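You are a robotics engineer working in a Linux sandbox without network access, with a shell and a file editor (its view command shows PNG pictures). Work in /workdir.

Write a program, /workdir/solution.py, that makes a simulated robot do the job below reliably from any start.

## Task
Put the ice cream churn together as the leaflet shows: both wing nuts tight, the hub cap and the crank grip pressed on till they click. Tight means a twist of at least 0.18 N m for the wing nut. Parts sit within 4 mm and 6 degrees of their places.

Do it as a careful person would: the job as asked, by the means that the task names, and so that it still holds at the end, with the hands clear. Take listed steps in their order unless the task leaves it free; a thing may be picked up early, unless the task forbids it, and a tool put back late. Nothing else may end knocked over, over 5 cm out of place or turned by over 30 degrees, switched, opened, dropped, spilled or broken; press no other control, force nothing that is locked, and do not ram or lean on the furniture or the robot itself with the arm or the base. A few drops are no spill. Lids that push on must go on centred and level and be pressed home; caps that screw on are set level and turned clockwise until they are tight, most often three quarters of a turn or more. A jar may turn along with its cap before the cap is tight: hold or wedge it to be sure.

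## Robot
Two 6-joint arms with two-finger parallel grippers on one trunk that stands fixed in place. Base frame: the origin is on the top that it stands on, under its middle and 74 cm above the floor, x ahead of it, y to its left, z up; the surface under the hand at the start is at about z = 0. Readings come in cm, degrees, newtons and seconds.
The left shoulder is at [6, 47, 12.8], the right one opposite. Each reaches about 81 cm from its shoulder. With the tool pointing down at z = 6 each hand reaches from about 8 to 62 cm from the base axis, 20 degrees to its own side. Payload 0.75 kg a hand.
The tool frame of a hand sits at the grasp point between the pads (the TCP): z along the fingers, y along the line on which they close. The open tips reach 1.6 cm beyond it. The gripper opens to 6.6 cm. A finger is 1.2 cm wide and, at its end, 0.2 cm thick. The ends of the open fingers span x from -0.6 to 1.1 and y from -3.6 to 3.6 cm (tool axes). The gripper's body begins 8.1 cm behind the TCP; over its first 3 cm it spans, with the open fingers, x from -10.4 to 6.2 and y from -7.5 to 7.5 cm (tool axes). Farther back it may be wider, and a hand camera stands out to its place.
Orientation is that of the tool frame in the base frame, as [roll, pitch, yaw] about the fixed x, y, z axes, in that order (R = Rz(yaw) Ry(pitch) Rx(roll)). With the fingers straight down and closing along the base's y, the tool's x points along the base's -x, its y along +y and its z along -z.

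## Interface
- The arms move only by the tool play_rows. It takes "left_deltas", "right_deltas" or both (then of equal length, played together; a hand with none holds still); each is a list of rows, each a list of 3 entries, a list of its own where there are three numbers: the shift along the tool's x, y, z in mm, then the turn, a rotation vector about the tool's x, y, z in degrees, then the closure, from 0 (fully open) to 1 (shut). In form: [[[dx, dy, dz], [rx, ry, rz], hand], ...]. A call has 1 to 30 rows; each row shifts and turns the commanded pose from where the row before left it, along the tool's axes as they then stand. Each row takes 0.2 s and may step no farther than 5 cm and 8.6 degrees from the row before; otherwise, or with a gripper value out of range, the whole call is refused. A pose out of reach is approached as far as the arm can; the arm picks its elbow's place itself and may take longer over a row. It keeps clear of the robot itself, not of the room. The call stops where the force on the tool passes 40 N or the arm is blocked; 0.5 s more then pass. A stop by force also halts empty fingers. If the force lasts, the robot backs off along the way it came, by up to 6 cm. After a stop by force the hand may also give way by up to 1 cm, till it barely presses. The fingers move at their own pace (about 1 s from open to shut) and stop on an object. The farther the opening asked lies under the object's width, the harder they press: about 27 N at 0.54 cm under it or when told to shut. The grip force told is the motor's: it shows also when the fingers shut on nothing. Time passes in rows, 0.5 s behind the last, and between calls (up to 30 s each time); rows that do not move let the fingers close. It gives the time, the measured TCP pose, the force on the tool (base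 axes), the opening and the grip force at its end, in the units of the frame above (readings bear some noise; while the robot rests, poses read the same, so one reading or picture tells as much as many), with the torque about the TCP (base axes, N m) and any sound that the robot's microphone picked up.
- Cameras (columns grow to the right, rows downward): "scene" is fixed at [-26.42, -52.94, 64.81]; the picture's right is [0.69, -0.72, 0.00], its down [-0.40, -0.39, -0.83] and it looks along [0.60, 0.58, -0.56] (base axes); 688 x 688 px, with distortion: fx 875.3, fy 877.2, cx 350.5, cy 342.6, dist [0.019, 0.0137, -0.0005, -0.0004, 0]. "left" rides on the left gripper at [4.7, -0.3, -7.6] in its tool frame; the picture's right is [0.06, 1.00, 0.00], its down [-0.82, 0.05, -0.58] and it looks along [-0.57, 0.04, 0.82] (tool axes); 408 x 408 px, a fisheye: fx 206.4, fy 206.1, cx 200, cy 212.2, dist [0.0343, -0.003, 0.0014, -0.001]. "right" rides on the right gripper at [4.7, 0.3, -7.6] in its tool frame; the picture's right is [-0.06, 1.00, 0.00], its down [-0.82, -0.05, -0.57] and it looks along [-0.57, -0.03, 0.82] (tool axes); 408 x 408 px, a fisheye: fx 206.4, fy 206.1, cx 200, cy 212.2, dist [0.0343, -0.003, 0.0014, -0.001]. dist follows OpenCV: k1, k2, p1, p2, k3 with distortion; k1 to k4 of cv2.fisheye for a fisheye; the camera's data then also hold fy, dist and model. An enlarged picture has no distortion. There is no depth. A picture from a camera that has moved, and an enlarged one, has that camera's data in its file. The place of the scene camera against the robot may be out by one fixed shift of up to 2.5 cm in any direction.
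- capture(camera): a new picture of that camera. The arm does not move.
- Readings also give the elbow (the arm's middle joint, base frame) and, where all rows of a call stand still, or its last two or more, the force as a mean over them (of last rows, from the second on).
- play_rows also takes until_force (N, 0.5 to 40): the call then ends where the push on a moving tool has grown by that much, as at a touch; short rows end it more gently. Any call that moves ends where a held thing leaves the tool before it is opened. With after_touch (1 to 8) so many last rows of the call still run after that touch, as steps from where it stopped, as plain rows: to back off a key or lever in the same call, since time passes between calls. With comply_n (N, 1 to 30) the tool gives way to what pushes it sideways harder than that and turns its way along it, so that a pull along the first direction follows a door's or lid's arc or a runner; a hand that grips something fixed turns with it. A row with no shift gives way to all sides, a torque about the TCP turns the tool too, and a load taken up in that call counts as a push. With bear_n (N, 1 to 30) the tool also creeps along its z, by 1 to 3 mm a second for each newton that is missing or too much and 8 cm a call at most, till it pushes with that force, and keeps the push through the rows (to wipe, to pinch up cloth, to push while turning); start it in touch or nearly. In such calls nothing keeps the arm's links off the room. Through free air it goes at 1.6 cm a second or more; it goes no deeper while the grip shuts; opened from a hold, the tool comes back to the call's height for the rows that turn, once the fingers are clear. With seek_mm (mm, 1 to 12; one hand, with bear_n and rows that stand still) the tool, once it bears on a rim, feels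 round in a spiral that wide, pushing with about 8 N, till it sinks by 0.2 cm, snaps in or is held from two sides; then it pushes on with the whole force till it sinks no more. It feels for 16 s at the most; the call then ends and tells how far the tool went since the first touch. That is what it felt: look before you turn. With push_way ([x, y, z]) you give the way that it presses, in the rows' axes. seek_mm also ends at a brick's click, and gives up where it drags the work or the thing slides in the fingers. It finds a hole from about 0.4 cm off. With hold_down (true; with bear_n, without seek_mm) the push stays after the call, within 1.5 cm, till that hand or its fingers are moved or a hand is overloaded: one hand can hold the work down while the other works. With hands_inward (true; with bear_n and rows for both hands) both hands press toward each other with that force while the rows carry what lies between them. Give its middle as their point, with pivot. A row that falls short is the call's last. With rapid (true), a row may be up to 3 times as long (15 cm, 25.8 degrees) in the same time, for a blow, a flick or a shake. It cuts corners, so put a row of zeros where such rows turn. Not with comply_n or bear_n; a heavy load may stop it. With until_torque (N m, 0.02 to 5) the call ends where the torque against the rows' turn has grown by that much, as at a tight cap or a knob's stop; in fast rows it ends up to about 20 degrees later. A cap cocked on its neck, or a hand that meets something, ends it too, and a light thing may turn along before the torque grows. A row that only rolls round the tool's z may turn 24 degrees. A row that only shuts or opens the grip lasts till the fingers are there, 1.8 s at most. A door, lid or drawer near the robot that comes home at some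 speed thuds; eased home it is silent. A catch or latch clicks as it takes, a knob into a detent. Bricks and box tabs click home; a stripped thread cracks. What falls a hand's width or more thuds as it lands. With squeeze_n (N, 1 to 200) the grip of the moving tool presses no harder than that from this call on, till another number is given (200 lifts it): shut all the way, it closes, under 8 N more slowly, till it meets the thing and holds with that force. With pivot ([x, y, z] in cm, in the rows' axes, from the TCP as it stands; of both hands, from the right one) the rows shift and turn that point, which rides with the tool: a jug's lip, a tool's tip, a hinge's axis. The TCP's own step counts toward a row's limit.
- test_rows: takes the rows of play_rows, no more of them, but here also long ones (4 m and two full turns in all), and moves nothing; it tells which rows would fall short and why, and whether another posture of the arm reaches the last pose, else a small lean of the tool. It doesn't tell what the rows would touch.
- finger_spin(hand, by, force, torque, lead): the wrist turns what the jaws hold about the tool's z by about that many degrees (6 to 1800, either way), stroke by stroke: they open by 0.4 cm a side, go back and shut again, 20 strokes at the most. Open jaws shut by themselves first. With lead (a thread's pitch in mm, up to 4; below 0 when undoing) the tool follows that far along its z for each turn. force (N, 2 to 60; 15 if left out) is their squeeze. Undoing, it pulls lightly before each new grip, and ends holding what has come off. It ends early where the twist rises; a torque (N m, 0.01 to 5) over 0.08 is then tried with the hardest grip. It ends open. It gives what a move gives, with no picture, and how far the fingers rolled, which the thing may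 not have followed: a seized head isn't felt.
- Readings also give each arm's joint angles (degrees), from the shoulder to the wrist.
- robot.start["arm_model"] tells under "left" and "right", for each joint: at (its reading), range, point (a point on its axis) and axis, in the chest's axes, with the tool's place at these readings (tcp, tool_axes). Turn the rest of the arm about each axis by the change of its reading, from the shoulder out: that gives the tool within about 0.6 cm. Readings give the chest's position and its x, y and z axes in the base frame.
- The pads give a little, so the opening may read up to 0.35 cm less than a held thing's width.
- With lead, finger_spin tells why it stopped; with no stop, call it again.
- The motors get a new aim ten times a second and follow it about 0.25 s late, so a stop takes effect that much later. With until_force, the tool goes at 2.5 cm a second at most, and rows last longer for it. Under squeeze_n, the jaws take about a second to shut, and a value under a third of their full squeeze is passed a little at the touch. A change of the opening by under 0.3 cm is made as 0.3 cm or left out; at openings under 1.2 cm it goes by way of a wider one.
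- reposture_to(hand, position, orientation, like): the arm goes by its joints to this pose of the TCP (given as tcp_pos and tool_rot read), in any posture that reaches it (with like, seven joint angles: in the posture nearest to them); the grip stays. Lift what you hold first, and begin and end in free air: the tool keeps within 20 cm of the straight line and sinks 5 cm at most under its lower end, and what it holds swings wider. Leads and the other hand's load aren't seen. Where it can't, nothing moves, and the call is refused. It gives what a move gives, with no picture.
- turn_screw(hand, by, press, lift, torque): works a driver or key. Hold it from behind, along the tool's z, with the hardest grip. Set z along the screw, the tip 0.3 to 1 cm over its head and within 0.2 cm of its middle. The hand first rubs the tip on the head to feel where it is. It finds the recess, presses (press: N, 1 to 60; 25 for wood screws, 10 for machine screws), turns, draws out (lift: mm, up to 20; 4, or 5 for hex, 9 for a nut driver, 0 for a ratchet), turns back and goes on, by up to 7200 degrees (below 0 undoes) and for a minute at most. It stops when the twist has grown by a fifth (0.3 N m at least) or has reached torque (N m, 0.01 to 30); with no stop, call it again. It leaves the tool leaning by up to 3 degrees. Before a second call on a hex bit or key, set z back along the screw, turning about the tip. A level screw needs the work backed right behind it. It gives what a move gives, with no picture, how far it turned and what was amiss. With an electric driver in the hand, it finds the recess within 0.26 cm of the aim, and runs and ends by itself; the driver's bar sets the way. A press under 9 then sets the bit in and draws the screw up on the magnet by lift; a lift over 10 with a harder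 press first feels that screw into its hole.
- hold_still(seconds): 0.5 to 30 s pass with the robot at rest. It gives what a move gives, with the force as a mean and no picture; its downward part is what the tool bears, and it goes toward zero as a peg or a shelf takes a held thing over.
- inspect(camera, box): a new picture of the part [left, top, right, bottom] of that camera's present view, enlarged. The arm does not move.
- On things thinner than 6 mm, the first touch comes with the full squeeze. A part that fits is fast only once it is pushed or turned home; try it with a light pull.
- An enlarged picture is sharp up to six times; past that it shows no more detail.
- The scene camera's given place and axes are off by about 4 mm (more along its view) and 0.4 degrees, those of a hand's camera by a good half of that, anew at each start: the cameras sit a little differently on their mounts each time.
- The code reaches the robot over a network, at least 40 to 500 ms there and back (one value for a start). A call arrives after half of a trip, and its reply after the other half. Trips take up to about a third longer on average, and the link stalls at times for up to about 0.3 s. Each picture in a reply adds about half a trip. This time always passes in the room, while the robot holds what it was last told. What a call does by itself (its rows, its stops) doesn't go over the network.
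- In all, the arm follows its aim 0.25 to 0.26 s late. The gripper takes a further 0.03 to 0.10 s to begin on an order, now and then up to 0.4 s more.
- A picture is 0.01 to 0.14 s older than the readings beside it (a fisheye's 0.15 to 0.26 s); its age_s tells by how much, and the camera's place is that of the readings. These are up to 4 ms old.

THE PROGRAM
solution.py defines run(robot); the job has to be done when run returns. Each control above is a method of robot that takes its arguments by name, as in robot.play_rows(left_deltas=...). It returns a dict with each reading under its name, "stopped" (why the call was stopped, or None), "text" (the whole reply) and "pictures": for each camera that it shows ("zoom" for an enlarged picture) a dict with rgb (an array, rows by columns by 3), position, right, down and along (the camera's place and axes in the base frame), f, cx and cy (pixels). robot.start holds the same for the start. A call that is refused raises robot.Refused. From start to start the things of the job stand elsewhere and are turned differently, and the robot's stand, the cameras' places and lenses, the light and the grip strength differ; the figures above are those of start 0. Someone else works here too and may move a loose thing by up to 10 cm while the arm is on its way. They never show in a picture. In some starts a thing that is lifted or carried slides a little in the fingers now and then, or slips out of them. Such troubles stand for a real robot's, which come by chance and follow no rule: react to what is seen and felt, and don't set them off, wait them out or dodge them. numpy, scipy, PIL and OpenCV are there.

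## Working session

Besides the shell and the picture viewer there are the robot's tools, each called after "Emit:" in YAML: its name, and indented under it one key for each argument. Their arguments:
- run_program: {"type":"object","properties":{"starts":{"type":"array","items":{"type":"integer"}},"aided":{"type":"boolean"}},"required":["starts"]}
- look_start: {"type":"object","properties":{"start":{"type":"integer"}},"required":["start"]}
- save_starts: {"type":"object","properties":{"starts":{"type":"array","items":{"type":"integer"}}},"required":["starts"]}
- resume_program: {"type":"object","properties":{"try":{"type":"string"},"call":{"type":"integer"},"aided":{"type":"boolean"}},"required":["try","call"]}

Start 0 reads:
time_s: 0.0
left_tcp_pos: [32.47, 13.74, 24.82]
left_tool_rot: [179.4, -0.6, 179.8]
left_ft_force: [0.0, -0.6, 0.5]
left_torque: [-0.02, 0.02, -0.01]
left_gripper_width: 6.6
left_grasp_force: 0.0
left_joint angles: [51.5, 14.2, 0.0, 67.4, 0.1, 99.3, 51.2]
left_elbow: [14.21, 36.68, 40.39]
right_tcp_pos: [32.91, -12.68, 24.83]
right_tool_rot: [-179.4, -0.4, -179.7]
right_ft_force: [-0.7, 0.1, 0.9]
right_torque: [-0.03, -0.01, 0.0]
right_gripper_width: 6.6
right_grasp_force: 0.0
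right_joint angles: [51.9, 16.6, 0.0, 63.9, 0.0, 100.3, 51.6]
right_elbow: [14.81, -35.82, 39.89]
chest position: [-0.0, 0.0, 12.81]
chest axes: [[1.0, 0.0004, 0.0], [-0.0004, 1.0, 0.0], [0.0, 0.0, 1.0]]
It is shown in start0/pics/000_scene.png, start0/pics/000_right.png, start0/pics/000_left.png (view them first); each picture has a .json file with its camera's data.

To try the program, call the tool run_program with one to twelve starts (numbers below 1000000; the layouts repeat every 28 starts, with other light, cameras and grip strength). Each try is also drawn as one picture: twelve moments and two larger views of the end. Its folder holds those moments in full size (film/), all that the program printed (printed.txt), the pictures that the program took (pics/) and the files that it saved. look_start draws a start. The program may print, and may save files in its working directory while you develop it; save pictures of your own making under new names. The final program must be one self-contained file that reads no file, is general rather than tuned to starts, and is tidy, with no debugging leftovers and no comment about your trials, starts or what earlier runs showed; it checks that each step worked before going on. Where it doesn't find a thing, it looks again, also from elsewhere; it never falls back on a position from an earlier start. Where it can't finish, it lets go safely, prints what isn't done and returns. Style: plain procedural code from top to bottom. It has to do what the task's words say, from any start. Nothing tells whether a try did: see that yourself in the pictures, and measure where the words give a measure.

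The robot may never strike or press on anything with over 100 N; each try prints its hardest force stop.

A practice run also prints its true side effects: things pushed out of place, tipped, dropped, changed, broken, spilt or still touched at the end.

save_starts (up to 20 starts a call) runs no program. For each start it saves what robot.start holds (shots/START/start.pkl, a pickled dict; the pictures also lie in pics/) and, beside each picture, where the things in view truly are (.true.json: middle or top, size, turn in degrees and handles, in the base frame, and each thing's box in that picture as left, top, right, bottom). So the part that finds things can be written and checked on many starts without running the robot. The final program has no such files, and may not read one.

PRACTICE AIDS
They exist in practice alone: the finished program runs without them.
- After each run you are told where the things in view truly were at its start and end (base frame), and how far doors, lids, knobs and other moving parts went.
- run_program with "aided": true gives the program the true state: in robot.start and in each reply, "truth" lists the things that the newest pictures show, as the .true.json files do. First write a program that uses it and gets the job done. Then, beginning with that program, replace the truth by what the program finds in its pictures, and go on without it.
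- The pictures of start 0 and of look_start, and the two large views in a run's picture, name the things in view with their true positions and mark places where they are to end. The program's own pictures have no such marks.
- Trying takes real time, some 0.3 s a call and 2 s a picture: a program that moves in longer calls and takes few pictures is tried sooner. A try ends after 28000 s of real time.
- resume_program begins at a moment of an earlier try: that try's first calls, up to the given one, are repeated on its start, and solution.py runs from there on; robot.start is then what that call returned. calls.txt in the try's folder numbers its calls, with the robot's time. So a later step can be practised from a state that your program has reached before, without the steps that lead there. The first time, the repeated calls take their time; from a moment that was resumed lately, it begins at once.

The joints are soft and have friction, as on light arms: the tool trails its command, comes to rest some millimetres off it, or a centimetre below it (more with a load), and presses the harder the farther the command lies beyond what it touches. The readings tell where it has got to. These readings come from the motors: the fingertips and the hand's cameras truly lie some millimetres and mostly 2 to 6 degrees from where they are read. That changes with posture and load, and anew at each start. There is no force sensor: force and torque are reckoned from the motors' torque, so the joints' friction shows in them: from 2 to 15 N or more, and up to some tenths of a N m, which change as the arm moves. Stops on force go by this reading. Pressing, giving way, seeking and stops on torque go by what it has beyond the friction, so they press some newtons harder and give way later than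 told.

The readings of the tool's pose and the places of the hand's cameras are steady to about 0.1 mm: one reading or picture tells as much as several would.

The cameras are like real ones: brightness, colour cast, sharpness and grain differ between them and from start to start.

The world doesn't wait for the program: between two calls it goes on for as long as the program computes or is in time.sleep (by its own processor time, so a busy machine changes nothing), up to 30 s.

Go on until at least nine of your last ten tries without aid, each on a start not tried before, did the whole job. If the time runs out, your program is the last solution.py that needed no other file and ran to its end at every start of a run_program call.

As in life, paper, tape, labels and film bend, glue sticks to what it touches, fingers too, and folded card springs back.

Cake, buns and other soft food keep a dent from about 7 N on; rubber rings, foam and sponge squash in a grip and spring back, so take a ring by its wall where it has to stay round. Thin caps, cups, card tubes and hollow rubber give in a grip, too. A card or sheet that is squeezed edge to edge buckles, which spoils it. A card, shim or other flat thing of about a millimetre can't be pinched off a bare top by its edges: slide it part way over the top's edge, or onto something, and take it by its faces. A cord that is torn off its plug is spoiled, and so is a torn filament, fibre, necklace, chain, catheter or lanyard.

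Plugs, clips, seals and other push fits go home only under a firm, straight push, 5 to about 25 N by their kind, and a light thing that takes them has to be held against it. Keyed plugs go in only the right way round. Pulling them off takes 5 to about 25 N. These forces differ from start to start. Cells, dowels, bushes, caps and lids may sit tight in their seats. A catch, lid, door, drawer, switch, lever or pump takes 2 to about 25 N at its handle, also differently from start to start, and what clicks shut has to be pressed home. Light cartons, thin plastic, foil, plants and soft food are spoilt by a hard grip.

```bash
cd /workdir; ls -laR . | head -50; cat start0/pics/*.json; nproc; free -g; python3 -V
```

```text
.:
total 16
drwxr-xr-x  4 agent agent 4096 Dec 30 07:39 .
drwxr-xr-x 22 root  root  4096 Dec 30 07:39 ..
drwxr-xr-x  2 agent agent 4096 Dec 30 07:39 pics
drwxr-xr-x  3 agent agent 4096 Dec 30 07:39 start0

./pics:
total 8
drwxr-xr-x 2 agent agent 4096 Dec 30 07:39 .
drwxr-xr-x 4 agent agent 4096 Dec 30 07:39 ..

./start0:
total 12
drwxr-xr-x 3 agent agent 4096 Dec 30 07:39 .
drwxr-xr-x 4 agent agent 4096 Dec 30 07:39 ..
drwxr-xr-x 2 agent agent 4096 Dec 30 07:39 pics

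./start0/pics:
total 1204
drwxr-xr-x 2 agent agent   4096 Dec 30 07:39 .
drwxr-xr-x 3 agent agent   4096 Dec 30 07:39 ..
-rw-r--r-- 1 agent agent    267 Jan  1  1970 000_left.json
-rw-r--r-- 1 agent agent 256549 Jan  1  1970 000_left.png
-rw-r--r-- 1 agent agent    271 Jan  1  1970 000_right.json
-rw-r--r-- 1 agent agent 214692 Jan  1  1970 000_right.png
-rw-r--r-- 1 agent agent    274 Jan  1  1970 000_scene.json
-rw-r--r-- 1 agent agent 734117 Jan  1  1970 000_scene.png
{"position": [27.73, 13.38, 32.4], "right": [-0.0565, 0.9983, 0.011], "down": [0.8235, 0.0404, 0.5659], "along": [0.5644, 0.041, -0.8245], "f": 206.4, "cx": 200.0, "cy": 212.2, "fy": 206.1, "dist": [0.0343, -0.003, 0.0014, -0.001], "model": "fisheye", "age_s": 0.203}{"position": [28.29, -12.34, 32.4], "right": [0.0543, 0.9985, -0.0119], "down": [0.8219, -0.0378, 0.5684], "along": [0.567, -0.0407, -0.8227], "f": 206.4, "cx": 200.0, "cy": 212.2, "fy": 206.1, "dist": [0.0343, -0.003, 0.0014, -0.001], "model": "fisheye", "age_s": 0.218}{"position": [-26.42, -52.94, 64.81], "right": [0.6942, -0.7198, 0.0], "down": [-0.403, -0.3887, -0.8286], "along": [0.5964, 0.5752, -0.5599], "f": 875.3, "cx": 350.5, "cy": 342.6, "fy": 877.2, "dist": [0.019, 0.0137, -0.0005, -0.0004, 0], "model": "radial", "age_s": 0.067}2
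               total        used        free      shared  buff/cache   available
Mem:               3           0           3           0           0           3
Swap:              0           0           0
Python 3.13.15
```

View /workdir/start0/pics/000_scene.png

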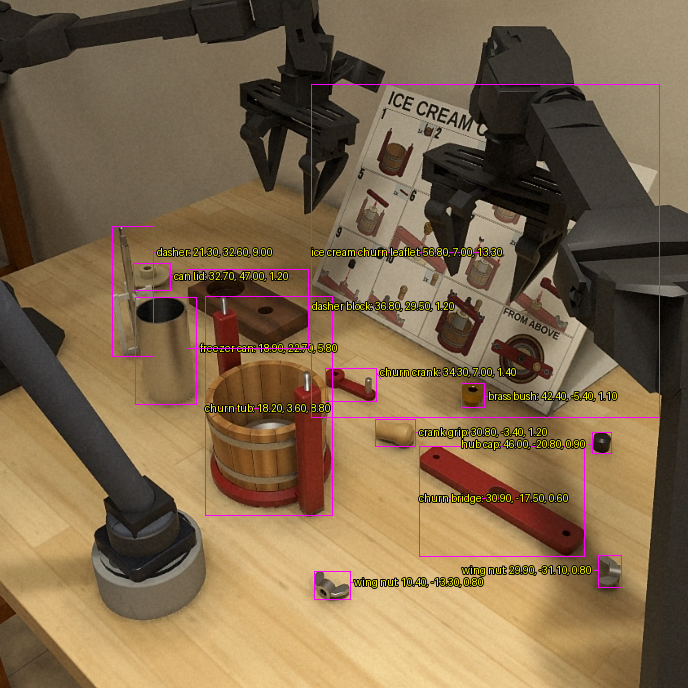

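View /workdir/start0/pics/000_right.png

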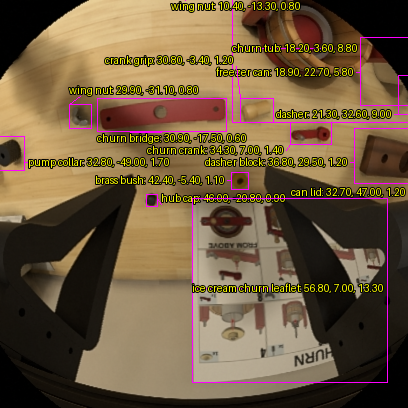

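View /workdir/start0/pics/000_left.png

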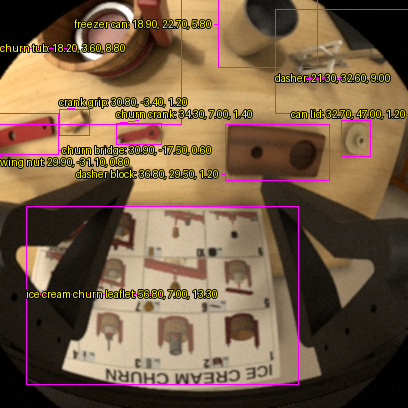

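Emit:
save_starts:
  starts: [0,1,2,3,4,5,6,7,8,9,10,11,12,13]

```text
shots/0: start.pkl, pics/000_scene.true.json, pics/000_right.true.json, pics/000_left.true.json
shots/1: start.pkl, pics/000_scene.true.json, pics/000_right.true.json, pics/000_left.true.json
shots/2: start.pkl, pics/000_scene.true.json, pics/000_right.true.json, pics/000_left.true.json
shots/3: start.pkl, pics/000_scene.true.json, pics/000_right.true.json, pics/000_left.true.json
shots/4: start.pkl, pics/000_scene.true.json, pics/000_right.true.json, pics/000_left.true.json
shots/5: start.pkl, pics/000_scene.true.json, pics/000_right.true.json, pics/000_left.true.json
shots/6: start.pkl, pics/000_scene.true.json, pics/000_right.true.json, pics/000_left.true.json
shots/7: start.pkl, pics/000_scene.true.json, pics/000_right.true.json, pics/000_left.true.json
shots/8: start.pkl, pics/000_scene.true.json, pics/000_right.true.json, pics/000_left.true.json
shots/9: start.pkl, pics/000_scene.true.json, pics/000_right.true.json, pics/000_left.true.json
shots/10: start.pkl, pics/000_scene.true.json, pics/000_right.true.json, pics/000_left.true.json
shots/11: start.pkl, pics/000_scene.true.json, pics/000_right.true.json, pics/000_left.true.json
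shots/12: start.pkl, pics/000_scene.true.json, pics/000_right.true.json, pics/000_left.true.json
shots/13: start.pkl, pics/000_scene.true.json, pics/000_right.true.json, pics/000_left.true.json
```

Emit:
look_start:
  start: 1

```text
time_s: 0.0
left_tcp_pos: [29.97, 18.78, 28.07]
left_tool_rot: [179.4, -0.5, 179.9]
left_ft_force: [-0.8, -0.1, 0.5]
left_torque: [-0.03, 0.01, -0.01]
left_gripper_width: 6.61
left_grasp_force: 0.0
left_joint angles: [49.7, 3.7, 0.0, 75.4, 0.0, 101.8, 49.5]
left_elbow: [11.1, 41.0, 42.4]
right_tcp_pos: [33.49, -11.07, 24.73]
right_tool_rot: [-179.4, -0.4, -179.7]
right_ft_force: [-0.4, 0.3, -0.4]
right_torque: [-0.01, 0.02, 0.0]
right_gripper_width: 6.61
right_grasp_force: 0.0
right_joint angles: [52.6, 20.5, 0.0, 58.2, 0.0, 102.1, 52.3]
right_elbow: [15.81, -34.21, 38.79]
chest position: [0.01, -0.01, 12.79]
chest axes: [[1.0, 0.0004, 0.0], [-0.0004, 1.0, 0.0], [0.0, 0.0, 1.0]]
pictures: runs/002_start1/pics/000_scene.png, runs/002_start1/pics/000_right.png, runs/002_start1/pics/000_left.png
```

Emit:
save_starts:
  starts: [14,15,16,17,18,19,20,21,22,23,24,25,26,27]

```text
shots/14: start.pkl, pics/000_scene.true.json, pics/000_right.true.json, pics/000_left.true.json
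shots/15: start.pkl, pics/000_scene.true.json, pics/000_right.true.json, pics/000_left.true.json
shots/16: start.pkl, pics/000_scene.true.json, pics/000_right.true.json, pics/000_left.true.json
shots/17: start.pkl, pics/000_scene.true.json, pics/000_right.true.json, pics/000_left.true.json
shots/18: start.pkl, pics/000_scene.true.json, pics/000_right.true.json, pics/000_left.true.json
shots/19: start.pkl, pics/000_scene.true.json, pics/000_right.true.json, pics/000_left.true.json
shots/20: start.pkl, pics/000_scene.true.json, pics/000_right.true.json, pics/000_left.true.json
shots/21: start.pkl, pics/000_scene.true.json, pics/000_right.true.json, pics/000_left.true.json
shots/22: start.pkl, pics/000_scene.true.json, pics/000_right.true.json, pics/000_left.true.json
shots/23: start.pkl, pics/000_scene.true.json, pics/000_right.true.json, pics/000_left.true.json
shots/24: start.pkl, pics/000_scene.true.json, pics/000_right.true.json, pics/000_left.true.json
shots/25: start.pkl, pics/000_scene.true.json, pics/000_right.true.json, pics/000_left.true.json
shots/26: start.pkl, pics/000_scene.true.json, pics/000_right.true.json, pics/000_left.true.json
shots/27: start.pkl, pics/000_scene.true.json, pics/000_right.true.json, pics/000_left.true.json
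```

```bash
cd /workdir; ls shots/0 shots/0/pics; cat shots/0/pics/000_scene.true.json; python3 -c "
import pickle
d=pickle.load(open('shots/0/start.pkl','rb'))
for k,v in d.items():
    if k=='pictures':
        for c,p in v.items(): print(c,{a:(b if a!='rgb' else b.shape) for a,b in p.items()})
    else: print(k,repr(v))
"; pip list 2>/dev/null
```

```text
shots/0:
pics
start.pkl

shots/0/pics:
000_left.json
000_left.png
000_left.true.json
000_right.json
000_right.png
000_right.true.json
000_scene.json
000_scene.png
000_scene.true.json
{"time_s": 0.0, "things": [{"name": "churn tub", "centre": [18.2, 3.6, 8.8], "size": [18.2, 13.2, 17.6], "yaw": -101.0, "tilt": 0, "foot_top_z": [0.0, 17.6], "box": [205, 296, 332, 515]}, {"name": "freezer can", "centre": [18.9, 22.7, 5.8], "size": [5.9, 5.9, 11.6], "yaw": 106.0, "tilt": 0, "foot_top_z": [0.0, 11.6], "box": [135, 297, 196, 404]}, {"name": "dasher", "centre": [21.3, 32.6, 9.0], "size": [5.1, 5.1, 18.0], "yaw": 75.0, "tilt": 0, "foot_top_z": [0.0, 18.0], "box": [112, 226, 153, 356]}, {"name": "can lid", "centre": [32.7, 47.0, 1.2], "size": [6.0, 6.0, 2.3], "yaw": 127.0, "tilt": 0, "foot_top_z": [0.0, 2.3], "box": [133, 263, 170, 290]}, {"name": "churn bridge", "centre": [30.9, -17.5, 0.6], "size": [19.2, 3.4, 1.2], "yaw": -90.0, "tilt": 0, "foot_top_z": [0.0, 1.2], "box": [419, 446, 584, 556]}, {"name": "brass bush", "centre": [42.4, -5.4, 1.1], "size": [2.7, 2.6, 2.1], "yaw": 62.0, "tilt": 0, "foot_top_z": [0.0, 2.1], "box": [461, 383, 484, 407]}, {"name": "churn crank", "centre": [34.3, 7.0, 1.4], "size": [7.1, 2.4, 2.8], "yaw": -81.0, "tilt": 0, "foot_top_z": [0.0, 2.8], "box": [325, 368, 376, 401]}, {"name": "wing nut", "centre": [10.4, -13.3, 0.8], "size": [3.6, 1.6, 2.0], "yaw": 101.0, "tilt": 90, "foot_top_z": [0.0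, 1.6], "box": [314, 571, 350, 599]}, {"name": "wing nut", "centre": [29.9, -31.1, 0.8], "size": [3.6, 1.6, 2.0], "yaw": -150.0, "tilt": 90, "foot_top_z": [0.0, 1.6], "box": [598, 555, 621, 587]}, {"name": "hub cap", "centre": [46.0, -20.8, 0.9], "size": [1.9, 1.9, 1.7], "yaw": 79.0, "tilt": 0, "foot_top_z": [0.0, 1.7], "box": [592, 432, 611, 453]}, {"name": "crank grip", "centre": [30.8, -3.4, 1.2], "size": [2.6, 2.6, 4.1], "yaw": 109.0, "tilt": 85, "foot_top_z": [-0.2, 2.7], "box": [375, 419, 415, 446]}, {"name": "dasher block", "centre": [36.8, 29.5, 1.2], "size": [17.0, 8.0, 2.4], "yaw": -90.0, "tilt": 0, "foot_top_z": [0.0, 2.4], "box": [187, 269, 308, 348]}, {"name": "ice cream churn leaflet", "centre": [56.8, 7.0, 13.3], "size": [42.0, 19.3, 26.5], "yaw": -93.0, "tilt": 0, "foot_top_z": [0.0, 26.5], "box": [311, 84, 659, 417]}, {"name": "pump collar", "centre": [32.8, -49.0, 1.7], "size": [4.5, 4.5, 3.4], "yaw": -90.0, "tilt": 0, "foot_top_z": [0.0, 3.5]}]}stopped None
text 'time_s: 0.0\nleft_tcp_pos: [32.47, 13.74, 24.82]\nleft_tool_rot: [179.4, -0.6, 179.8]\nleft_ft_force: [0.0, -0.6, 0.5]\nleft_torque: [-0.02, 0.02, -0.01]\nleft_gripper_width: 6.6\nleft_grasp_force: 0.0\nleft_joint angles: [51.5, 14.2, 0.0, 67.4, 0.1, 99.3, 51.2]\nleft_elbow: [14.21, 36.68, 40.39]\nright_tcp_pos: [32.91, -12.68, 24.83]\nright_tool_rot: [-179.4, -0.4, -179.7]\nright_ft_force: [-0.7, 0.1, 0.9]\nright_torque: [-0.03, -0.01, 0.0]\nright_gripper_width: 6.6\nright_grasp_force: 0.0\nright_joint angles: [51.9, 16.6, 0.0, 63.9, 0.0, 100.3, 51.6]\nright_elbow: [14.81, -35.82, 39.89]\nchest position: [-0.0, 0.0, 12.81]\nchest axes: [[1.0, 0.0004, 0.0], [-0.0004, 1.0, 0.0], [0.0, 0.0, 1.0]]'
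time_s 0.0
left_tcp_pos [32.47, 13.74, 24.82]
left_tool_rot [179.4, -0.6, 179.8]
left_ft_force [0.0, -0.6, 0.5]
left_torque [-0.02, 0.02, -0.01]
left_gripper_width 6.6
left_grasp_force 0.0
left_joint angles [51.5, 14.2, 0.0, 67.4, 0.1, 99.3, 51.2]
left_elbow [14.21, 36.68, 40.39]
right_tcp_pos [32.91, -12.68, 24.83]
right_tool_rot [-179.4, -0.4, -179.7]
right_ft_force [-0.7, 0.1, 0.9]
right_torque [-0.03, -0.01, 0.0]
right_gripper_width 6.6
right_grasp_force 0.0
right_joint angles [51.9, 16.6, 0.0, 63.9, 0.0, 100.3, 51.6]
right_elbow [14.81, -35.82, 39.89]
chest position [-0.0, 0.0, 12.81]
chest axes [[1.0, 0.0004, 0.0], [-0.0004, 1.0, 0.0], [0.0, 0.0, 1.0]]
scene {'position': array([-26.42, -52.94,  64.81]), 'right': array([ 0.6942, -0.7198,  0.    ]), 'down': array([-0.403 , -0.3887, -0.8286]), 'along': array([ 0.5964,  0.5752, -0.5599]), 'f': 875.3, 'cx': 350.5, 'cy': 342.6, 'fy': 877.2, 'dist': array([ 0.019 ,  0.0137, -0.0005, -0.0004,  0.    ]), 'model': 'radial', 'age_s': 0.067, 'rgb': (688, 688, 3)}
right {'position': array([ 28.29, -12.34,  32.4 ]), 'right': array([ 0.0543,  0.9985, -0.0119]), 'down': array([ 0.8219, -0.0378,  0.5684]), 'along': array([ 0.567 , -0.0407, -0.8227]), 'f': 206.4, 'cx': 200.0, 'cy': 212.2, 'fy': 206.1, 'dist': array([ 0.0343, -0.003 ,  0.0014, -0.001 ]), 'model': 'fisheye', 'age_s': 0.218, 'rgb': (408, 408, 3)}
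left {'position': array([27.73, 13.38, 32.4 ]), 'right': array([-0.0565,  0.9983,  0.011 ]), 'down': array([0.8235, 0.0404, 0.5659]), 'along': array([ 0.5644,  0.041 , -0.8245]), 'f': 206.4, 'cx': 200.0, 'cy': 212.2, 'fy': 206.1, 'dist': array([ 0.0343, -0.003 ,  0.0014, -0.001 ]), 'model': 'fisheye', 'age_s': 0.203, 'rgb': (408, 408, 3)}
arm_model {'left': {'at': [51.45, 14.24, 0.0, 67.38, 0.09, 99.28, 51.19], 'range': [[-175.0, 175.0], [-104.0, 70.0], [0.0, 0.0], [2.0, 178.0], [-175.0, 175.0], [-105.0, 126.0], [-175.0, 175.0]], 'point': [[6.0, 47.0, -4.8], [6.0, 47.0, 0.0], [6.0, 47.0, 0.0], [14.2, 36.71, 27.62], [26.53, 21.24, 30.53], [32.69, 13.5, 31.99], [32.58, 13.62, 21.51]], 'axis': [[0.0, 0.0, -1.0], [0.7821, 0.6232, 0.0], [0.0, 0.0, 0.0], [0.7821, 0.6232, 0.0], [-0.6165, 0.7737, -0.1457], [0.7822, 0.623, -0.0016], [0.0111, -0.0113, 0.9999]], 'slides': [False, False, False, False, False, False, False], 'tcp': [32.48, 13.73, 12.01], 'tool_axes': [[-0.9999, 0.0039, 0.0103], [0.004, 0.9999, 0.0113], [-0.0103, 0.0113, -0.9999]]}, 'right': {'at': [51.9, 16.59, 0.0, 63.91, -0.02, 100.27, 51.56], 'range': [[-175.0, 175.0], [-104.0, 70.0], [0.0, 0.0], [2.0, 178.0], [-175.0, 175.0], [-105.0, 126.0], [-175.0, 175.0]], 'point': [[6.0, -47.0, -4.8], [6.0, -47.0, 0.0], [6.0, -47.0, 0.0], [14.81, -35.77, 27.06], [26.98, -20.25, 30.36], [33.07, -12.49, 32.01], [32.98, -12.6, 21.53]], 'axis': [[0.0, 0.0, 1.0], [-0.7869, 0.6171, 0.0], [0.0, 0.0, 0.0], [-0.7869, 0.6171, 0.0], [0.6086, 0.7761, 0.1651], [-0.7868, 0.6171, -0.0004], [-0.008, -0.0108, -0.9999]], 'slides': [False, False, False, False, False, False, False], 'tcp': [32.91, -12.7, 12.03], 'tool_axes': [[-1.0, -0.005, 0.0073], [-0.005, 0.9999, -0.0108], [-0.0072, -0.0108, -0.9999]]}}
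```

View /workdir/runs/002_start1/pics/000_scene.png

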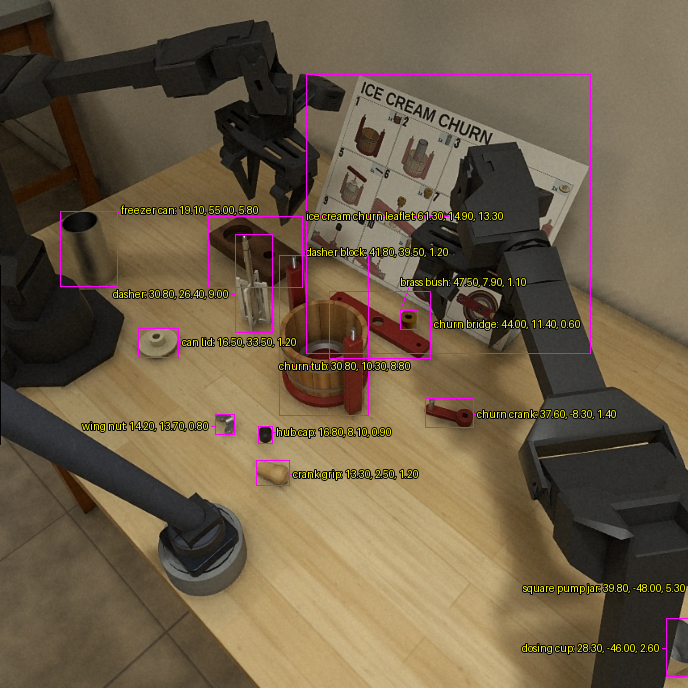

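```bash
cd /workdir; python3 -c "
import json,pickle
for s in range(28):
    th={}
    allth=[]
    for c in ['scene','left','right']:
        for t in json.load(open(f'shots/{s}/pics/000_{c}.true.json'))['things']:
            k=(t['name'],tuple(t['centre']))
            th.setdefault(k,(t,[]))
            if 'box' in t: th[k][1].append(c[0])
    d=pickle.load(open(f'shots/{s}/start.pkl','rb'))
    print('START',s,d['left_tcp_pos'],d['right_tcp_pos'],d['scene']['position'],d['scene']['along'],d['scene']['f'],d['scene']['rgb'].shape,d['left']['f'],d['left']['rgb'].shape, d['arm_model']['left']['point'][1])
    if s<6:
      for k,(t,v) in th.items():
        print('   ',t['name'],t['centre'],t['size'],t['yaw'],t['tilt'],''.join(v), {a:b for a,b in t.items() if a not in ('name','centre','size','yaw','tilt','box','foot_top_z')})
"; python3 -c "
import pkgutil
print([m.name for m in pkgutil.iter_modules() if not m.name.startswith('_')][-400:])" | tr -d "'" | fold -w 200 | tail -20; which gcc g++ cc clang
```

```text
[cv2, robot_link, abc, antigravity, argparse, ast, asyncio, base64, bdb, bisect, bz2, cProfile, calendar, cmd, code, codecs, codeop, collections, colorsys, compileall, concurrent, configparser, contex
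tlib, contextvars, copy, copyreg, csv, ctypes, curses, dataclasses, datetime, dbm, decimal, difflib, dis, doctest, email, encodings, ensurepip, enum, filecmp, fileinput, fnmatch, fractions, ftplib, fu
nctools, genericpath, getopt, getpass, gettext, glob, graphlib, gzip, hashlib, heapq, hmac, html, http, idlelib, imaplib, importlib, inspect, io, ipaddress, json, keyword, linecache, locale, logging, 
lzma, mailbox, mimetypes, modulefinder, multiprocessing, netrc, ntpath, nturl2path, numbers, opcode, operator, optparse, os, pathlib, pdb, pickle, pickletools, pkgutil, platform, plistlib, poplib, pos
ixpath, pprint, profile, pstats, pty, py_compile, pyclbr, pydoc, pydoc_data, queue, quopri, random, re, reprlib, rlcompleter, runpy, sched, secrets, selectors, shelve, shlex, shutil, signal, site, smt
plib, socket, socketserver, sqlite3, sre_compile, sre_constants, sre_parse, ssl, stat, statistics, string, stringprep, struct, subprocess, symtable, sysconfig, tabnanny, tarfile, tempfile, test, textw
rap, this, threading, timeit, tkinter, token, tokenize, tomllib, trace, traceback, tracemalloc, tty, turtle, turtledemo, types, typing, unittest, urllib, uuid, venv, warnings, wave, weakref, webbrowse
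r, wsgiref, xml, xmlrpc, zipapp, zipfile, zipimport, zoneinfo, array, binascii, cmath, fcntl, grp, math, mmap, pyexpat, readline, resource, select, syslog, termios, unicodedata, xxlimited, xxlimited_3
5, xxsubtype, zlib, OpenGL, PIL, absl, etils, fsspec, glfw, importlib_resources, mujoco, numpy, scipy, typing_extensions, zipp]Traceback (most recent call last):
  File "<string>", line 12, in <module>
    print('START',s,d['left_tcp_pos'],d['right_tcp_pos'],d['scene']['position'],d['scene']['along'],d['scene']['f'],d['scene']['rgb'].shape,d['left']['f'],d['left']['rgb'].shape, d['arm_model']['left']['point'][1])
                                                         ~^^^^^^^^^
KeyError: 'scene'
which: no gcc in (/usr/local/sbin:/usr/local/bin:/usr/sbin:/usr/bin:/sbin:/bin)
which: no g++ in (/usr/local/sbin:/usr/local/bin:/usr/sbin:/usr/bin:/sbin:/bin)
which: no cc in (/usr/local/sbin:/usr/local/bin:/usr/sbin:/usr/bin:/sbin:/bin)
which: no clang in (/usr/local/sbin:/usr/local/bin:/usr/sbin:/usr/bin:/sbin:/bin)
```

```bash
cd /workdir; python3 -c "
import json,pickle
for s in range(28):
    th={}
    allth=[]
    for c in ['scene','left','right']:
        for t in json.load(open(f'shots/{s}/pics/000_{c}.true.json'))['things']:
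            k=(t['name'],tuple(t['centre']))
            th.setdefault(k,(t,[]))
            if 'box' in t: th[k][1].append(c[0])
    d=pickle.load(open(f'shots/{s}/start.pkl','rb'))
    P=d['pictures']
    print('S',s,d['left_tcp_pos'],d['right_tcp_pos'],P['scene']['position'],P['scene']['along'],P['scene']['f'],P['scene']['rgb'].shape[0],P['left']['f'],P['left']['rgb'].shape[0], d['arm_model']['left']['point'][1])
    ab={'churn tub':'tub','freezer can':'can','dasher':'dash','can lid':'lid','churn bridge':'brid','brass bush':'bush','churn crank':'crank','wing nut':'nut','hub cap':'cap','crank grip':'grip','dasher block':'block','ice cream churn leaflet':'leaf'}
    print('    ',' '.join(f\"{ab.get(t['name'],t['name'])}({t['centre'][0]:.0f},{t['centre'][1]:.0f},y{t['yaw']:.0f}\"+(f\",t{t['tilt']}\" if t['tilt'] else '')+('' if 's' in v else ',HID')+')' for t,v in th.values()))
"; python3 -c "import cv2,scipy,numpy;print(cv2.__version__,scipy.__version__,numpy.__version__)"
```

```text
S 0 [32.47, 13.74, 24.82] [32.91, -12.68, 24.83] [-26.42 -52.94  64.81] [ 0.5964  0.5752 -0.5599] 875.3 688 206.4 408 [6.0, 47.0, 0.0]
     tub(18,4,y-101) can(19,23,y106) dash(21,33,y75) lid(33,47,y127) brid(31,-18,y-90) bush(42,-5,y62) crank(34,7,y-81) nut(10,-13,y101,t90) nut(30,-31,y-150,t90) cap(46,-21,y79) grip(31,-3,y109,t85) block(37,30,y-90) leaf(57,7,y-93) pump collar(33,-49,y-90,HID)
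S 1 [29.97, 18.78, 28.07] [33.49, -11.07, 24.73] [-13.81 -36.9   79.07] [ 0.4908  0.4702 -0.7336] 668.4 688 206.4 408 [6.0, 47.0, 0.0]
     tub(31,10,y-105) can(19,55,y12) dash(31,26,y-61) lid(16,34,y77) brid(44,11,y-86) bush(48,8,y93) crank(38,-8,y114) nut(14,14,y-101,t90) nut(38,-25,y-106,t90,HID) cap(17,8,y-15) grip(13,2,y110,t85) block(42,40,y-90) pump collar(38,-39,y-90,HID) leaf(61,15,y-87) dosing cup(28,-46,y-90) square pump jar(40,-48,y-84)
S 2 [35.45, 43.48, 28.92] [30.07, -46.93, 32.52] [-15.31 -79.67 116.53] [ 0.318   0.624  -0.7138] 928.5 688 206.4 408 [6.0, 47.0, 0.0]
     tub(25,26,y92) can(22,62,y155) dash(32,44,y77) lid(12,32,y90) brid(44,-1,y-91) bush(43,36,y-171) crank(14,-6,y109) nut(43,17,y156,t90) nut(31,4,y-170,t90) cap(49,13,y103) grip(29,9,y-8,t85) block(42,50,y-90) square pump jar(40,-38,y-84) pump stand(32,-55,y-90) dosing cup(28,-36,y-90) pump barrel(40,-69,y-90,HID)
S 3 [28.8, 1.68, 24.61] [43.58, -40.63, 24.82] [-16.33  45.15  92.88] [ 0.4231 -0.4305 -0.7973] 520.5 688 206.4 408 [6.0, 47.0, 0.0]
     tub(30,1,y-81) can(17,35,y-71) dash(46,37,y122) lid(12,1,y59) brid(10,-17,y-118) bush(13,22,y5) crank(24,-43,y44) nut(28,-24,y-52,t90) nut(10,-34,y-123,t90) cap(34,-20,y-47) grip(23,-17,y-27,t85) pump collar(33,-54,y-90) square pump jar(35,-63,y-84) leaf(57,2,y-89) block(37,24,y-90) dosing cup(23,-61,y-90)
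S 4 [32.26, 14.4, 27.04] [32.24, -14.4, 24.8] [-14.03  16.64 105.21] [ 0.3914 -0.0562 -0.9185] 760.5 688 206.4 408 [6.0, 47.0, 0.0]
     tub(29,5,y-98) can(48,44,y25) dash(48,15,y-156) lid(30,25,y-176) brid(43,-20,y-112) bush(21,30,y39) crank(16,-2,y-9) nut(48,-1,y-59,t90) nut(16,3,y9,t90) cap(21,-28,y-144) grip(31,-22,y-7,t85) block(42,30,y-90) leaf(63,5,y-90) pump collar(38,-49,y-90,HID)
S 5 [30.05, 47.06, 32.46] [27.99, -31.13, 36.12] [-13.66  45.39 102.03] [ 0.2982 -0.4728 -0.8292] 801.8 688 206.4 408 [6.0, 47.0, 0.0]
     tub(33,-19,y100) can(17,30,y62) dash(37,2,y96) lid(32,16,y169) brid(49,-36,y100) bush(48,-2,y161) crank(18,-6,y81) nut(26,-39,y-115,t90) nut(20,-31,y75,t90) cap(40,-35,y56,HID) grip(43,-3,y90,t85) block(42,20,y-90) pump collar(38,-59,y-90)
S 6 [34.17, 8.62, 24.76] [30.46, -17.84, 24.93] [  0.85 -50.82  86.4 ] [ 0.2679  0.5613 -0.7831] 745.1 688 206.4 408 [6.0, 47.0, 0.0]
     tub(22,4,y173) can(20,37,y-116) dash(30,23,y17) lid(39,8,y-177) brid(44,-20,y-109) bush(42,16,y-156) crank(29,-15,y147) nut(22,23,y168,t90) nut(20,-15,y146,t90) cap(20,-8,y14) grip(44,-1,y-51,t85,HID) leaf(61,3,y-87) block(42,30,y-90) pump collar(38,-49,y-90,HID) dosing cup(28,-56,y-90,HID)
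S 7 [28.23, 34.78, 27.65] [30.03, -47.03, 32.48] [-43.6  -86.37  93.04] [ 0.525   0.652  -0.5471] 827.9 688 206.4 408 [6.0, 47.0, 0.0]
     tub(14,16,y-65) can(20,62,y-10) dash(30,32,y-43) lid(30,53,y38) brid(42,-3,y115) bush(33,63,y179) crank(40,34,y52) nut(48,19,y-159,t90) nut(27,42,y-93,t90) cap(23,-15,y-157) grip(40,16,y-51,t85) square pump jar(40,-38,y-84) pump stand(32,-55,y-90) dosing cup(28,-36,y-90) block(42,50,y-90) pump barrel(40,-69,y-90,HID)
S 8 [28.82, 1.68, 24.63] [32.74, -26.0, 24.87] [-24.7  -51.42  83.11] [ 0.4402  0.5361 -0.7202] 771.1 688 206.4 408 [6.0, 47.0, 0.0]
     tub(27,-6,y-90) can(18,30,y61) dash(42,3,y97) lid(12,12,y11) brid(41,-25,y-72) bush(20,21,y158) crank(10,3,y158) nut(44,-8,y-105,t90) nut(23,-25,y-28,t90) cap(36,-6,y-133,HID) grip(11,-9,y1,t85) block(37,20,y-90) leaf(58,-8,y-91) pump collar(33,-59,y-90,HID)
S 9 [28.67, 3.46, 24.72] [36.83, -27.48, 24.91] [-12.93  42.74  88.85] [ 0.3247 -0.479  -0.8156] 587.7 688 206.4 408 [6.0, 47.0, 0.0]
     tub(16,3,y97) can(33,7,y8) dash(29,15,y10) lid(17,26,y65) brid(44,-25,y107) bush(14,17,y-81) crank(14,-34,y145) nut(28,22,y-69,t90,HID) nut(26,-14,y0,t90) cap(7,-13,y166) grip(34,-3,y-20,t85) pump collar(33,-49,y-90) leaf(56,9,y-90) block(37,30,y-90) square pump jar(35,-58,y-84) dosing cup(23,-56,y-90)
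S 10 [28.8, 1.25, 24.73] [27.83, -31.3, 35.11] [-27.98 -53.45  88.34] [ 0.5585  0.4305 -0.709 ] 695.2 688 206.4 408 [6.0, 47.0, 0.0]
     tub(36,-9,y-155) can(39,34,y155) dash(31,19,y-79) lid(19,-5,y-82) brid(46,-37,y115) bush(21,22,y66) crank(15,-19,y66) nut(21,17,y31,t90) nut(23,-24,y-90,t90) cap(26,-46,y20,HID) grip(47,-23,y-142,t85) block(42,20,y-90) leaf(63,-5,y-90) pump collar(38,-59,y-90)
S 11 [28.04, 21.6, 30.42] [30.05, -46.98, 32.5] [-25.92 -42.05  88.36] [ 0.47    0.5116 -0.7193] 927.2 688 206.4 408 [6.0, 47.0, 0.0]
     tub(24,21,y-18) can(18,60,y4) dash(40,22,y-40) lid(41,34,y-116) brid(18,-10,y-34) bush(18,36,y107) crank(47,-4,y-148) nut(37,-4,y-153,t90) nut(46,7,y158,t90) cap(33,-8,y166) grip(11,5,y-162,t85) square pump jar(40,-38,y-84,HID) pump stand(32,-55,y-90,HID) dosing cup(28,-36,y-90) pump barrel(40,-69,y-90,HID) pump collar(38,-29,y-90)
S 12 [39.7, 46.99, 29.47] [33.48, -30.26, 30.07] [-5.91 50.09 96.58] [ 0.242  -0.5125 -0.8239] 698.4 688 206.4 408 [6.0, 47.0, 0.0]
     tub(18,-1,y-16) can(44,10,y-179) dash(15,29,y-5) lid(31,21,y-120) brid(35,-25,y-106) bush(34,13,y160) crank(26,-26,y-52) nut(14,-25,y114,t90) nut(17,-40,y20,t90) cap(41,-10,y173) grip(43,-5,y-147,t85) block(42,24,y-90) pump collar(38,-54,y-90) dosing cup(28,-61,y-90) square pump jar(40,-63,y-84)
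S 13 [39.54, 47.16, 20.31] [32.35, -30.21, 24.97] [-22.02  60.68  77.48] [ 0.5641 -0.5099 -0.6495] 699.6 688 206.4 408 [6.0, 47.0, 0.0]
     tub(34,-1,y174) can(24,40,y51) dash(23,17,y-146) lid(32,16,y-108) brid(29,-42,y162) bush(28,27,y-10) crank(41,-20,y124) nut(36,-12,y171,t90,HID) nut(20,-4,y-144,t90) cap(17,-12,y99) grip(12,-26,y-151,t85) block(42,24,y-90) pump collar(38,-54,y-90) dosing cup(28,-61,y-90) square pump jar(40,-63,y-84)
S 14 [28.65, 3.53, 24.78] [30.75, -17.4, 28.34] [-68.68 -95.74 116.4 ] [ 0.6103  0.5307 -0.5881] 928.5 688 206.4 408 [6.0, 47.0, 0.0]
     tub(18,-6,y-153) can(31,17,y-148) dash(30,33,y44) lid(35,-17,y47) brid(48,-5,y-91) bush(17,8,y-112) crank(30,-35,y51) nut(43,-27,y95,t90) nut(39,-2,y116,t90) cap(24,-22,y-135) grip(61,-28,y-148,t85) block(42,20,y-90) leaf(62,-0,y-89)
S 15 [27.89, 7.38, 28.56] [28.89, -20.37, 29.49] [ 2.15 58.57 88.17] [ 0.2839 -0.4895 -0.8245] 717.6 688 206.4 408 [6.0, 47.0, 0.0]
     tub(27,3,y-90) can(11,10,y7) dash(46,35,y-167) lid(21,35,y106) brid(30,-39,y162) bush(42,9,y167) crank(11,-15,y-74) nut(37,8,y62,t90) nut(32,-18,y17,t90) cap(41,-1,y48) grip(23,-14,y-118,t85) block(37,24,y-90) leaf(58,0,y-90) pump collar(33,-54,y-90)
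S 16 [33.7, 10.28, 24.78] [28.91, -20.33, 27.7] [ -8.03  -1.73 104.72] [ 0.374   0.0196 -0.9272] 830.5 688 206.4 408 [6.0, 47.0, 0.0]
     tub(24,7,y-1) can(30,21,y97) dash(38,10,y-74) lid(26,32,y107) brid(44,-31,y-49) bush(45,8,y12) crank(33,-11,y-35) nut(25,-15,y-124,t90) nut(50,3,y70,t90) cap(19,-34,y-36) grip(46,-15,y13,t85) block(42,30,y-90) leaf(63,5,y-90) pump collar(38,-49,y-90,HID) dosing cup(28,-56,y-90,HID)
S 17 [33.96, 9.6, 24.69] [30.86, -17.11, 24.8] [  3.53   4.57 104.5 ] [ 0.2296 -0.0088 -0.9732] 842.2 688 206.4 408 [6.0, 47.0, 0.0]
     tub(26,-0,y-88) can(18,31,y102) dash(27,24,y-156) lid(40,9,y119) brid(31,-23,y64) bush(12,18,y153) crank(40,1,y-15) nut(23,14,y173,t90) nut(10,-0,y-164,t90) cap(7,-25,y-47) grip(37,-7,y-33,t85) block(37,24,y-90) leaf(57,4,y-87) pump collar(33,-54,y-90,HID)
S 18 [30.06, 47.01, 32.53] [27.05, -22.86, 33.55] [-24.56 -46.11  78.88] [ 0.5485  0.4448 -0.708 ] 701.5 688 206.4 408 [6.0, 47.0, 0.0]
     tub(21,3,y-169) can(30,43,y148) dash(38,10,y13) lid(12,28,y3) brid(44,-12,y76) bush(20,27,y66) crank(51,-27,y36) nut(20,-10,y156,t90) nut(23,-37,y175,t90) cap(29,-16,y45) grip(13,-13,y150,t85) block(42,30,y-90) pump collar(38,-49,y-90,HID)
S 19 [33.41, 25.1, 24.82] [27.99, -6.79, 27.0] [-59.07  95.99 138.84] [ 0.4531 -0.5182 -0.7254] 928.5 688 206.4 408 [6.0, 47.0, 0.0]
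     tub(31,15,y-90) can(45,22,y145) dash(8,25,y43) lid(26,36,y-102) brid(42,-16,y176) bush(42,9,y53,HID) crank(10,-7,y-66) nut(38,2,y88,t90,HID) nut(24,1,y59,t90) cap(34,-5,y70) grip(9,4,y19,t85) block(42,40,y-90) leaf(62,12,y-91) pump collar(38,-39,y-90)
S 20 [30.06, 47.02, 32.48] [25.81, -32.89, 33.79] [ 5.8  60.95 90.27] [ 0.164  -0.5964 -0.7858] 703.2 688 206.4 408 [6.0, 47.0, 0.0]
     tub(28,-4,y-9) can(24,36,y-112) dash(24,16,y62) lid(45,4,y-27) brid(37,-33,y172) bush(33,8,y-106) crank(20,-37,y147) nut(38,-41,y-60,t90) nut(25,-23,y-121,t90) cap(30,-19,y89) grip(10,-16,y-53,t85) pump collar(38,-59,y-90) block(42,20,y-90)
S 21 [34.77, 5.88, 24.62] [36.59, -27.24, 24.83] [-18.   -39.21  83.02] [ 0.3977  0.4296 -0.8107] 609.0 688 206.4 408 [6.0, 47.0, 0.0]
     tub(31,4,y-92) can(16,14,y-1) dash(24,33,y-13) lid(18,4,y100) brid(33,-28,y171) bush(47,31,y-91,t90) crank(44,-6,y-94) nut(38,-20,y-132,t90) nut(24,-34,y167,t90) cap(27,-11,y-54) grip(37,-13,y-64,t85) leaf(62,7,y-91) pump collar(38,-49,y-90,HID) block(40,33,y-86) square pump jar(40,-58,y-84,HID) dosing cup(28,-56,y-90,HID)
S 22 [30.12, 18.52, 24.91] [33.99, -9.49, 24.77] [-12.2   -9.64 148.02] [ 0.2685  0.1108 -0.9569] 914.4 688 206.4 408 [6.0, 47.0, 0.0]
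     tub(36,7,y-87) can(32,39,y-90) dash(8,28,y50) lid(19,16,y-86) brid(49,-26,y153) bush(44,21,y4) crank(29,23,y-56) nut(17,-11,y23,t90) nut(19,6,y140,t90) cap(48,-15,y25,HID) grip(30,-12,y2,t85) block(42,34,y-90) leaf(58,14,y-86) pump collar(38,-44,y-90)
S 23 [33.91, 9.7, 24.78] [30.95, -17.0, 29.42] [ -0.92 -88.47  92.39] [ 0.209   0.7271 -0.654 ] 928.5 688 206.4 408 [6.0, 47.0, 0.0]
     tub(20,3,y160) can(29,38,y-57) dash(55,27,y0) lid(24,19,y-116) brid(44,-17,y63) bush(48,13,y96) crank(32,-20,y-62) nut(34,-10,y26,t90) nut(35,5,y-23,t90) cap(24,-34,y169) grip(4,-22,y148,t85) block(42,24,y-90) leaf(64,1,y-90)
S 24 [28.73, 3.87, 27.57] [29.92, -18.72, 24.93] [-45.72  86.34 144.98] [ 0.4387 -0.4997 -0.7469] 928.5 688 206.4 408 [6.0, 47.0, 0.0]
     tub(14,16,y-4) can(14,-5,y144) dash(51,36,y125) lid(45,4,y-99) brid(39,-31,y-96) bush(41,-3,y-154) crank(19,-26,y-168) nut(26,2,y-169,t90) nut(28,-37,y-55,t90) cap(18,-40,y131) grip(31,-5,y178,t85) block(42,20,y-90) leaf(63,-4,y-90)
S 25 [34.53, 23.6, 24.92] [28.55, -4.29, 27.05] [-33.81 -90.77 135.42] [ 0.3636  0.6308 -0.6855] 928.5 688 206.4 408 [6.0, 47.0, 0.0]
     tub(13,14,y98) can(19,34,y11) dash(54,43,y35) lid(29,31,y-113) brid(46,-12,y-78) bush(37,17,y127) crank(35,-19,y79) nut(30,20,y77,t90) nut(33,-2,y-64,t90,HID) cap(33,4,y-178) grip(19,-3,y-150,t85) block(42,40,y-90) leaf(62,14,y-89) pump collar(38,-39,y-90)
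S 26 [34.66, 6.39, 24.69] [29.82, -29.34, 31.02] [-18.44 -42.87  97.38] [ 0.3633  0.3523 -0.8625] 827.9 688 206.4 408 [6.0, 47.0, 0.0]
     tub(26,-1,y-6) can(16,33,y-25) dash(26,14,y3) lid(31,28,y97) brid(49,-28,y-174) bush(50,-8,y9) crank(4,-20,y-83) nut(36,16,y66,t90) nut(24,-19,y-97,t90) cap(20,-20,y138) grip(39,-1,y86,t85) leaf(63,5,y-90) block(42,30,y-90) pump collar(38,-49,y-90,HID) dosing cup(28,-56,y-90,HID) square pump jar(40,-58,y-84,HID)
S 27 [30.03, 46.96, 32.47] [26.18, -32.65, 35.22] [-18.58  48.16  88.85] [ 0.3977 -0.4938 -0.7733] 757.2 688 206.4 408 [6.0, 47.0, 0.0]
     tub(31,0,y9) can(13,33,y-134) dash(16,3,y59) lid(23,17,y-108) brid(30,-23,y-132) bush(32,27,y79) crank(12,-25,y-167) nut(23,-35,y-11,t90) nut(24,-12,y-30,t90) cap(17,-20,y-128) grip(6,-18,y-143,t85) block(38,30,y-82) pump collar(33,-54,y-90) dosing cup(23,-61,y-90) square pump jar(35,-63,y-84)
4.12.0 1.16.1 2.3.5
```

```bash
cd /workdir; cat > solution.py <<'EOF'
import numpy as np, pickle
from PIL import Image
def run(robot):
    r = robot.reposture_to(hand="right", position=[25,-55,30], orientation=[180,0,180])
    print(r["text"])
    r = robot.reposture_to(hand="left", position=[30,50,35], orientation=[180,0,180])
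    print(r["text"])
    r = robot.capture(camera="scene")
    print(r["text"], r.keys())
    for i,b in enumerate([[320,80,660,420],[340,90,510,260],[480,130,650,300],[310,200,480,370],[440,250,610,420],[100,210,260,410],[190,280,350,520],[315,350,445,480],[410,400,630,600],[300,555,370,615]]):
        r = robot.inspect(camera="scene", box=b)
        p = r["pictures"]["zoom"]
        print(b, {k:(v if k!='rgb' else v.shape) for k,v in p.items()}, r["time_s"] if "time_s" in r else None)
    print(r["text"])
EOF
```

```text
(no output)
```

Emit:
run_program:
  starts: [0]

```text
start 0: the program ran to its end; ended at 6 s after 13 calls; force stops 0; side effects: none; picture: runs/004_start0/film.png
truly, at the start (base frame, cm): churn tub middle [18.2, 3.6, 8.8], turned -101.0 degrees; freezer can middle [18.9, 22.7, 5.8], turned 106.0 degrees; dasher middle [21.3, 32.6, 9.0], turned 75.0 degrees; can lid middle [32.7, 47.0, 1.2], turned 127.0 degrees; churn bridge middle [30.9, -17.5, 0.6], turned -90.0 degrees; brass bush middle [42.4, -5.4, 1.1], turned 62.0 degrees; churn crank middle [34.3, 7.0, 1.4], turned -81.0 degrees; wing nut middle [10.4, -13.3, 0.8], turned 101.0 degrees; wing nut middle [29.9, -31.1, 0.8], turned -150.0 degrees; hub cap middle [46.0, -20.8, 0.9], turned 79.0 degrees; crank grip middle [30.8, -3.4, 1.2], turned 109.0 degrees; dasher block middle [36.8, 29.5, 1.2], turned -90.0 degrees; ice cream churn leaflet middle [56.8, 7.0, 13.3], turned -93.0 degrees; pump collar middle [32.8, -49.0, 1.7], turned -90.0 degrees
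truly, at the end (base frame, cm): churn tub middle [18.2, 3.6, 8.8], turned -101.0 degrees; freezer can middle [18.9, 22.7, 5.8], turned 106.0 degrees; dasher middle [21.3, 32.6, 9.0], turned 75.0 degrees; can lid middle [32.7, 47.0, 1.2], turned 127.0 degrees; churn bridge middle [30.9, -17.5, 0.6], turned -90.0 degrees; brass bush middle [42.4, -5.4, 1.1], turned 62.0 degrees; churn crank middle [34.3, 7.0, 1.4], turned -81.0 degrees; wing nut middle [10.4, -13.3, 0.8], turned 101.0 degrees; wing nut middle [29.9, -31.1, 0.8], turned -150.0 degrees; crank grip middle [30.8, -3.4, 1.2], turned 109.0 degrees; square pump jar middle [34.8, -58.0, 5.3], turned -84.0 degrees; dosing cup middle [23.3, -56.0, 2.6], turned -90.0 degrees; pump collar middle [32.8, -49.0, 1.7], turned -90.0 degrees; pump stand middle [27.3, -75.0, 1.5], turned -90.0 degrees; dasher block middle [36.8, 29.5, 1.2], turned -90.0 degrees; pump barrel middle [34.8, -89.0, 6.1], turned -90.0 degrees
98,  0.    ]), 'down': array([-0.403 , -0.3887, -0.8286]), 'along': array([ 0.5964,  0.5752, -0.5599]), 'f': 3545.0, 'cx': 42.4, 'cy': 1020.0, 'age_s': 0.088, 'rgb': (688, 688, 3)} None
[480, 130, 650, 300] {'position': array([-26.42, -52.94,  64.81]), 'right': array([ 0.6942, -0.7198,  0.    ]), 'down': array([-0.403 , -0.3887, -0.8286]), 'along': array([ 0.5964,  0.5752, -0.5599]), 'f': 3550.1, 'cx': -524.5, 'cy': 859.3, 'age_s': 0.114, 'rgb': (688, 688, 3)} None
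[310, 200, 480, 370] {'position': array([-26.42, -52.94,  64.81]), 'right': array([ 0.6942, -0.7198,  0.    ]), 'down': array([-0.403 , -0.3887, -0.8286]), 'along': array([ 0.5964,  0.5752, -0.5599]), 'f': 3543.4, 'cx': 163.9, 'cy': 576.4, 'age_s': 0.074, 'rgb': (688, 688, 3)} None
[440, 250, 610, 420] {'position': array([-26.42, -52.94,  64.81]), 'right': array([ 0.6942, -0.7198,  0.    ]), 'down': array([-0.403 , -0.3887, -0.8286]), 'along': array([ 0.5964,  0.5752, -0.5599]), 'f': 3550.1, 'cx': -363.1, 'cy': 374.6, 'age_s': 0.1, 'rgb': (688, 688, 3)} None
[100, 210, 260, 410] {'position': array([-26.42, -52.94,  64.81]), 'right': array([ 0.6942, -0.7198,  0.    ]), 'down': array([-0.403 , -0.3887, -0.8286]), 'along': array([ 0.5964,  0.5752, -0.5599]), 'f': 3020.0, 'cx': 931.1, 'cy': 456.0, 'age_s': 0.127, 'rgb': (688, 688, 3)} None
[190, 280, 350, 520] {'position': array([-26.42, -52.94,  64.81]), 'right': array([ 0.6942, -0.7198,  0.    ]), 'down': array([-0.403 , -0.3887, -0.8286]), 'along': array([ 0.5964,  0.5752, -0.5599]), 'f': 2515.1, 'cx': 575.0, 'cy': 179.5, 'age_s': 0.097, 'rgb': (688, 688, 3)} None
[315, 350, 445, 480] {'position': array([-26.42, -52.94,  64.81]), 'right': array([ 0.6942, -0.7198,  0.    ]), 'down': array([-0.403 , -0.3887, -0.8286]), 'along': array([ 0.5964,  0.5752, -0.5599]), 'f': 4635.0, 'cx': 187.7, 'cy': -38.6, 'age_s': 0.113, 'rgb': (688, 688, 3)} None
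[410, 400, 630, 600] {'position': array([-26.42, -52.94,  64.81]), 'right': array([ 0.6942, -0.7198,  0.    ]), 'down': array([-0.403 , -0.3887, -0.8286]), 'along': array([ 0.5964,  0.5752, -0.5599]), 'f': 2742.5, 'cx': -186.4, 'cy': -147.6, 'age_s': 0.083, 'rgb': (688, 688, 3)} None
[300, 555, 370, 615] {'position': array([-26.42, -52.94,  64.81]), 'right': array([ 0.6942, -0.7198,  0.    ]), 'down': array([-0.403 , -0.3887, -0.8286]), 'along': array([ 0.5964,  0.5752, -0.5599]), 'f': 8607.0, 'cx': 495.9, 'cy': -2031.7, 'age_s': 0.119, 'rgb': (688, 688, 3)} None
9.83 times; it has an f, cx and cy of its own
```

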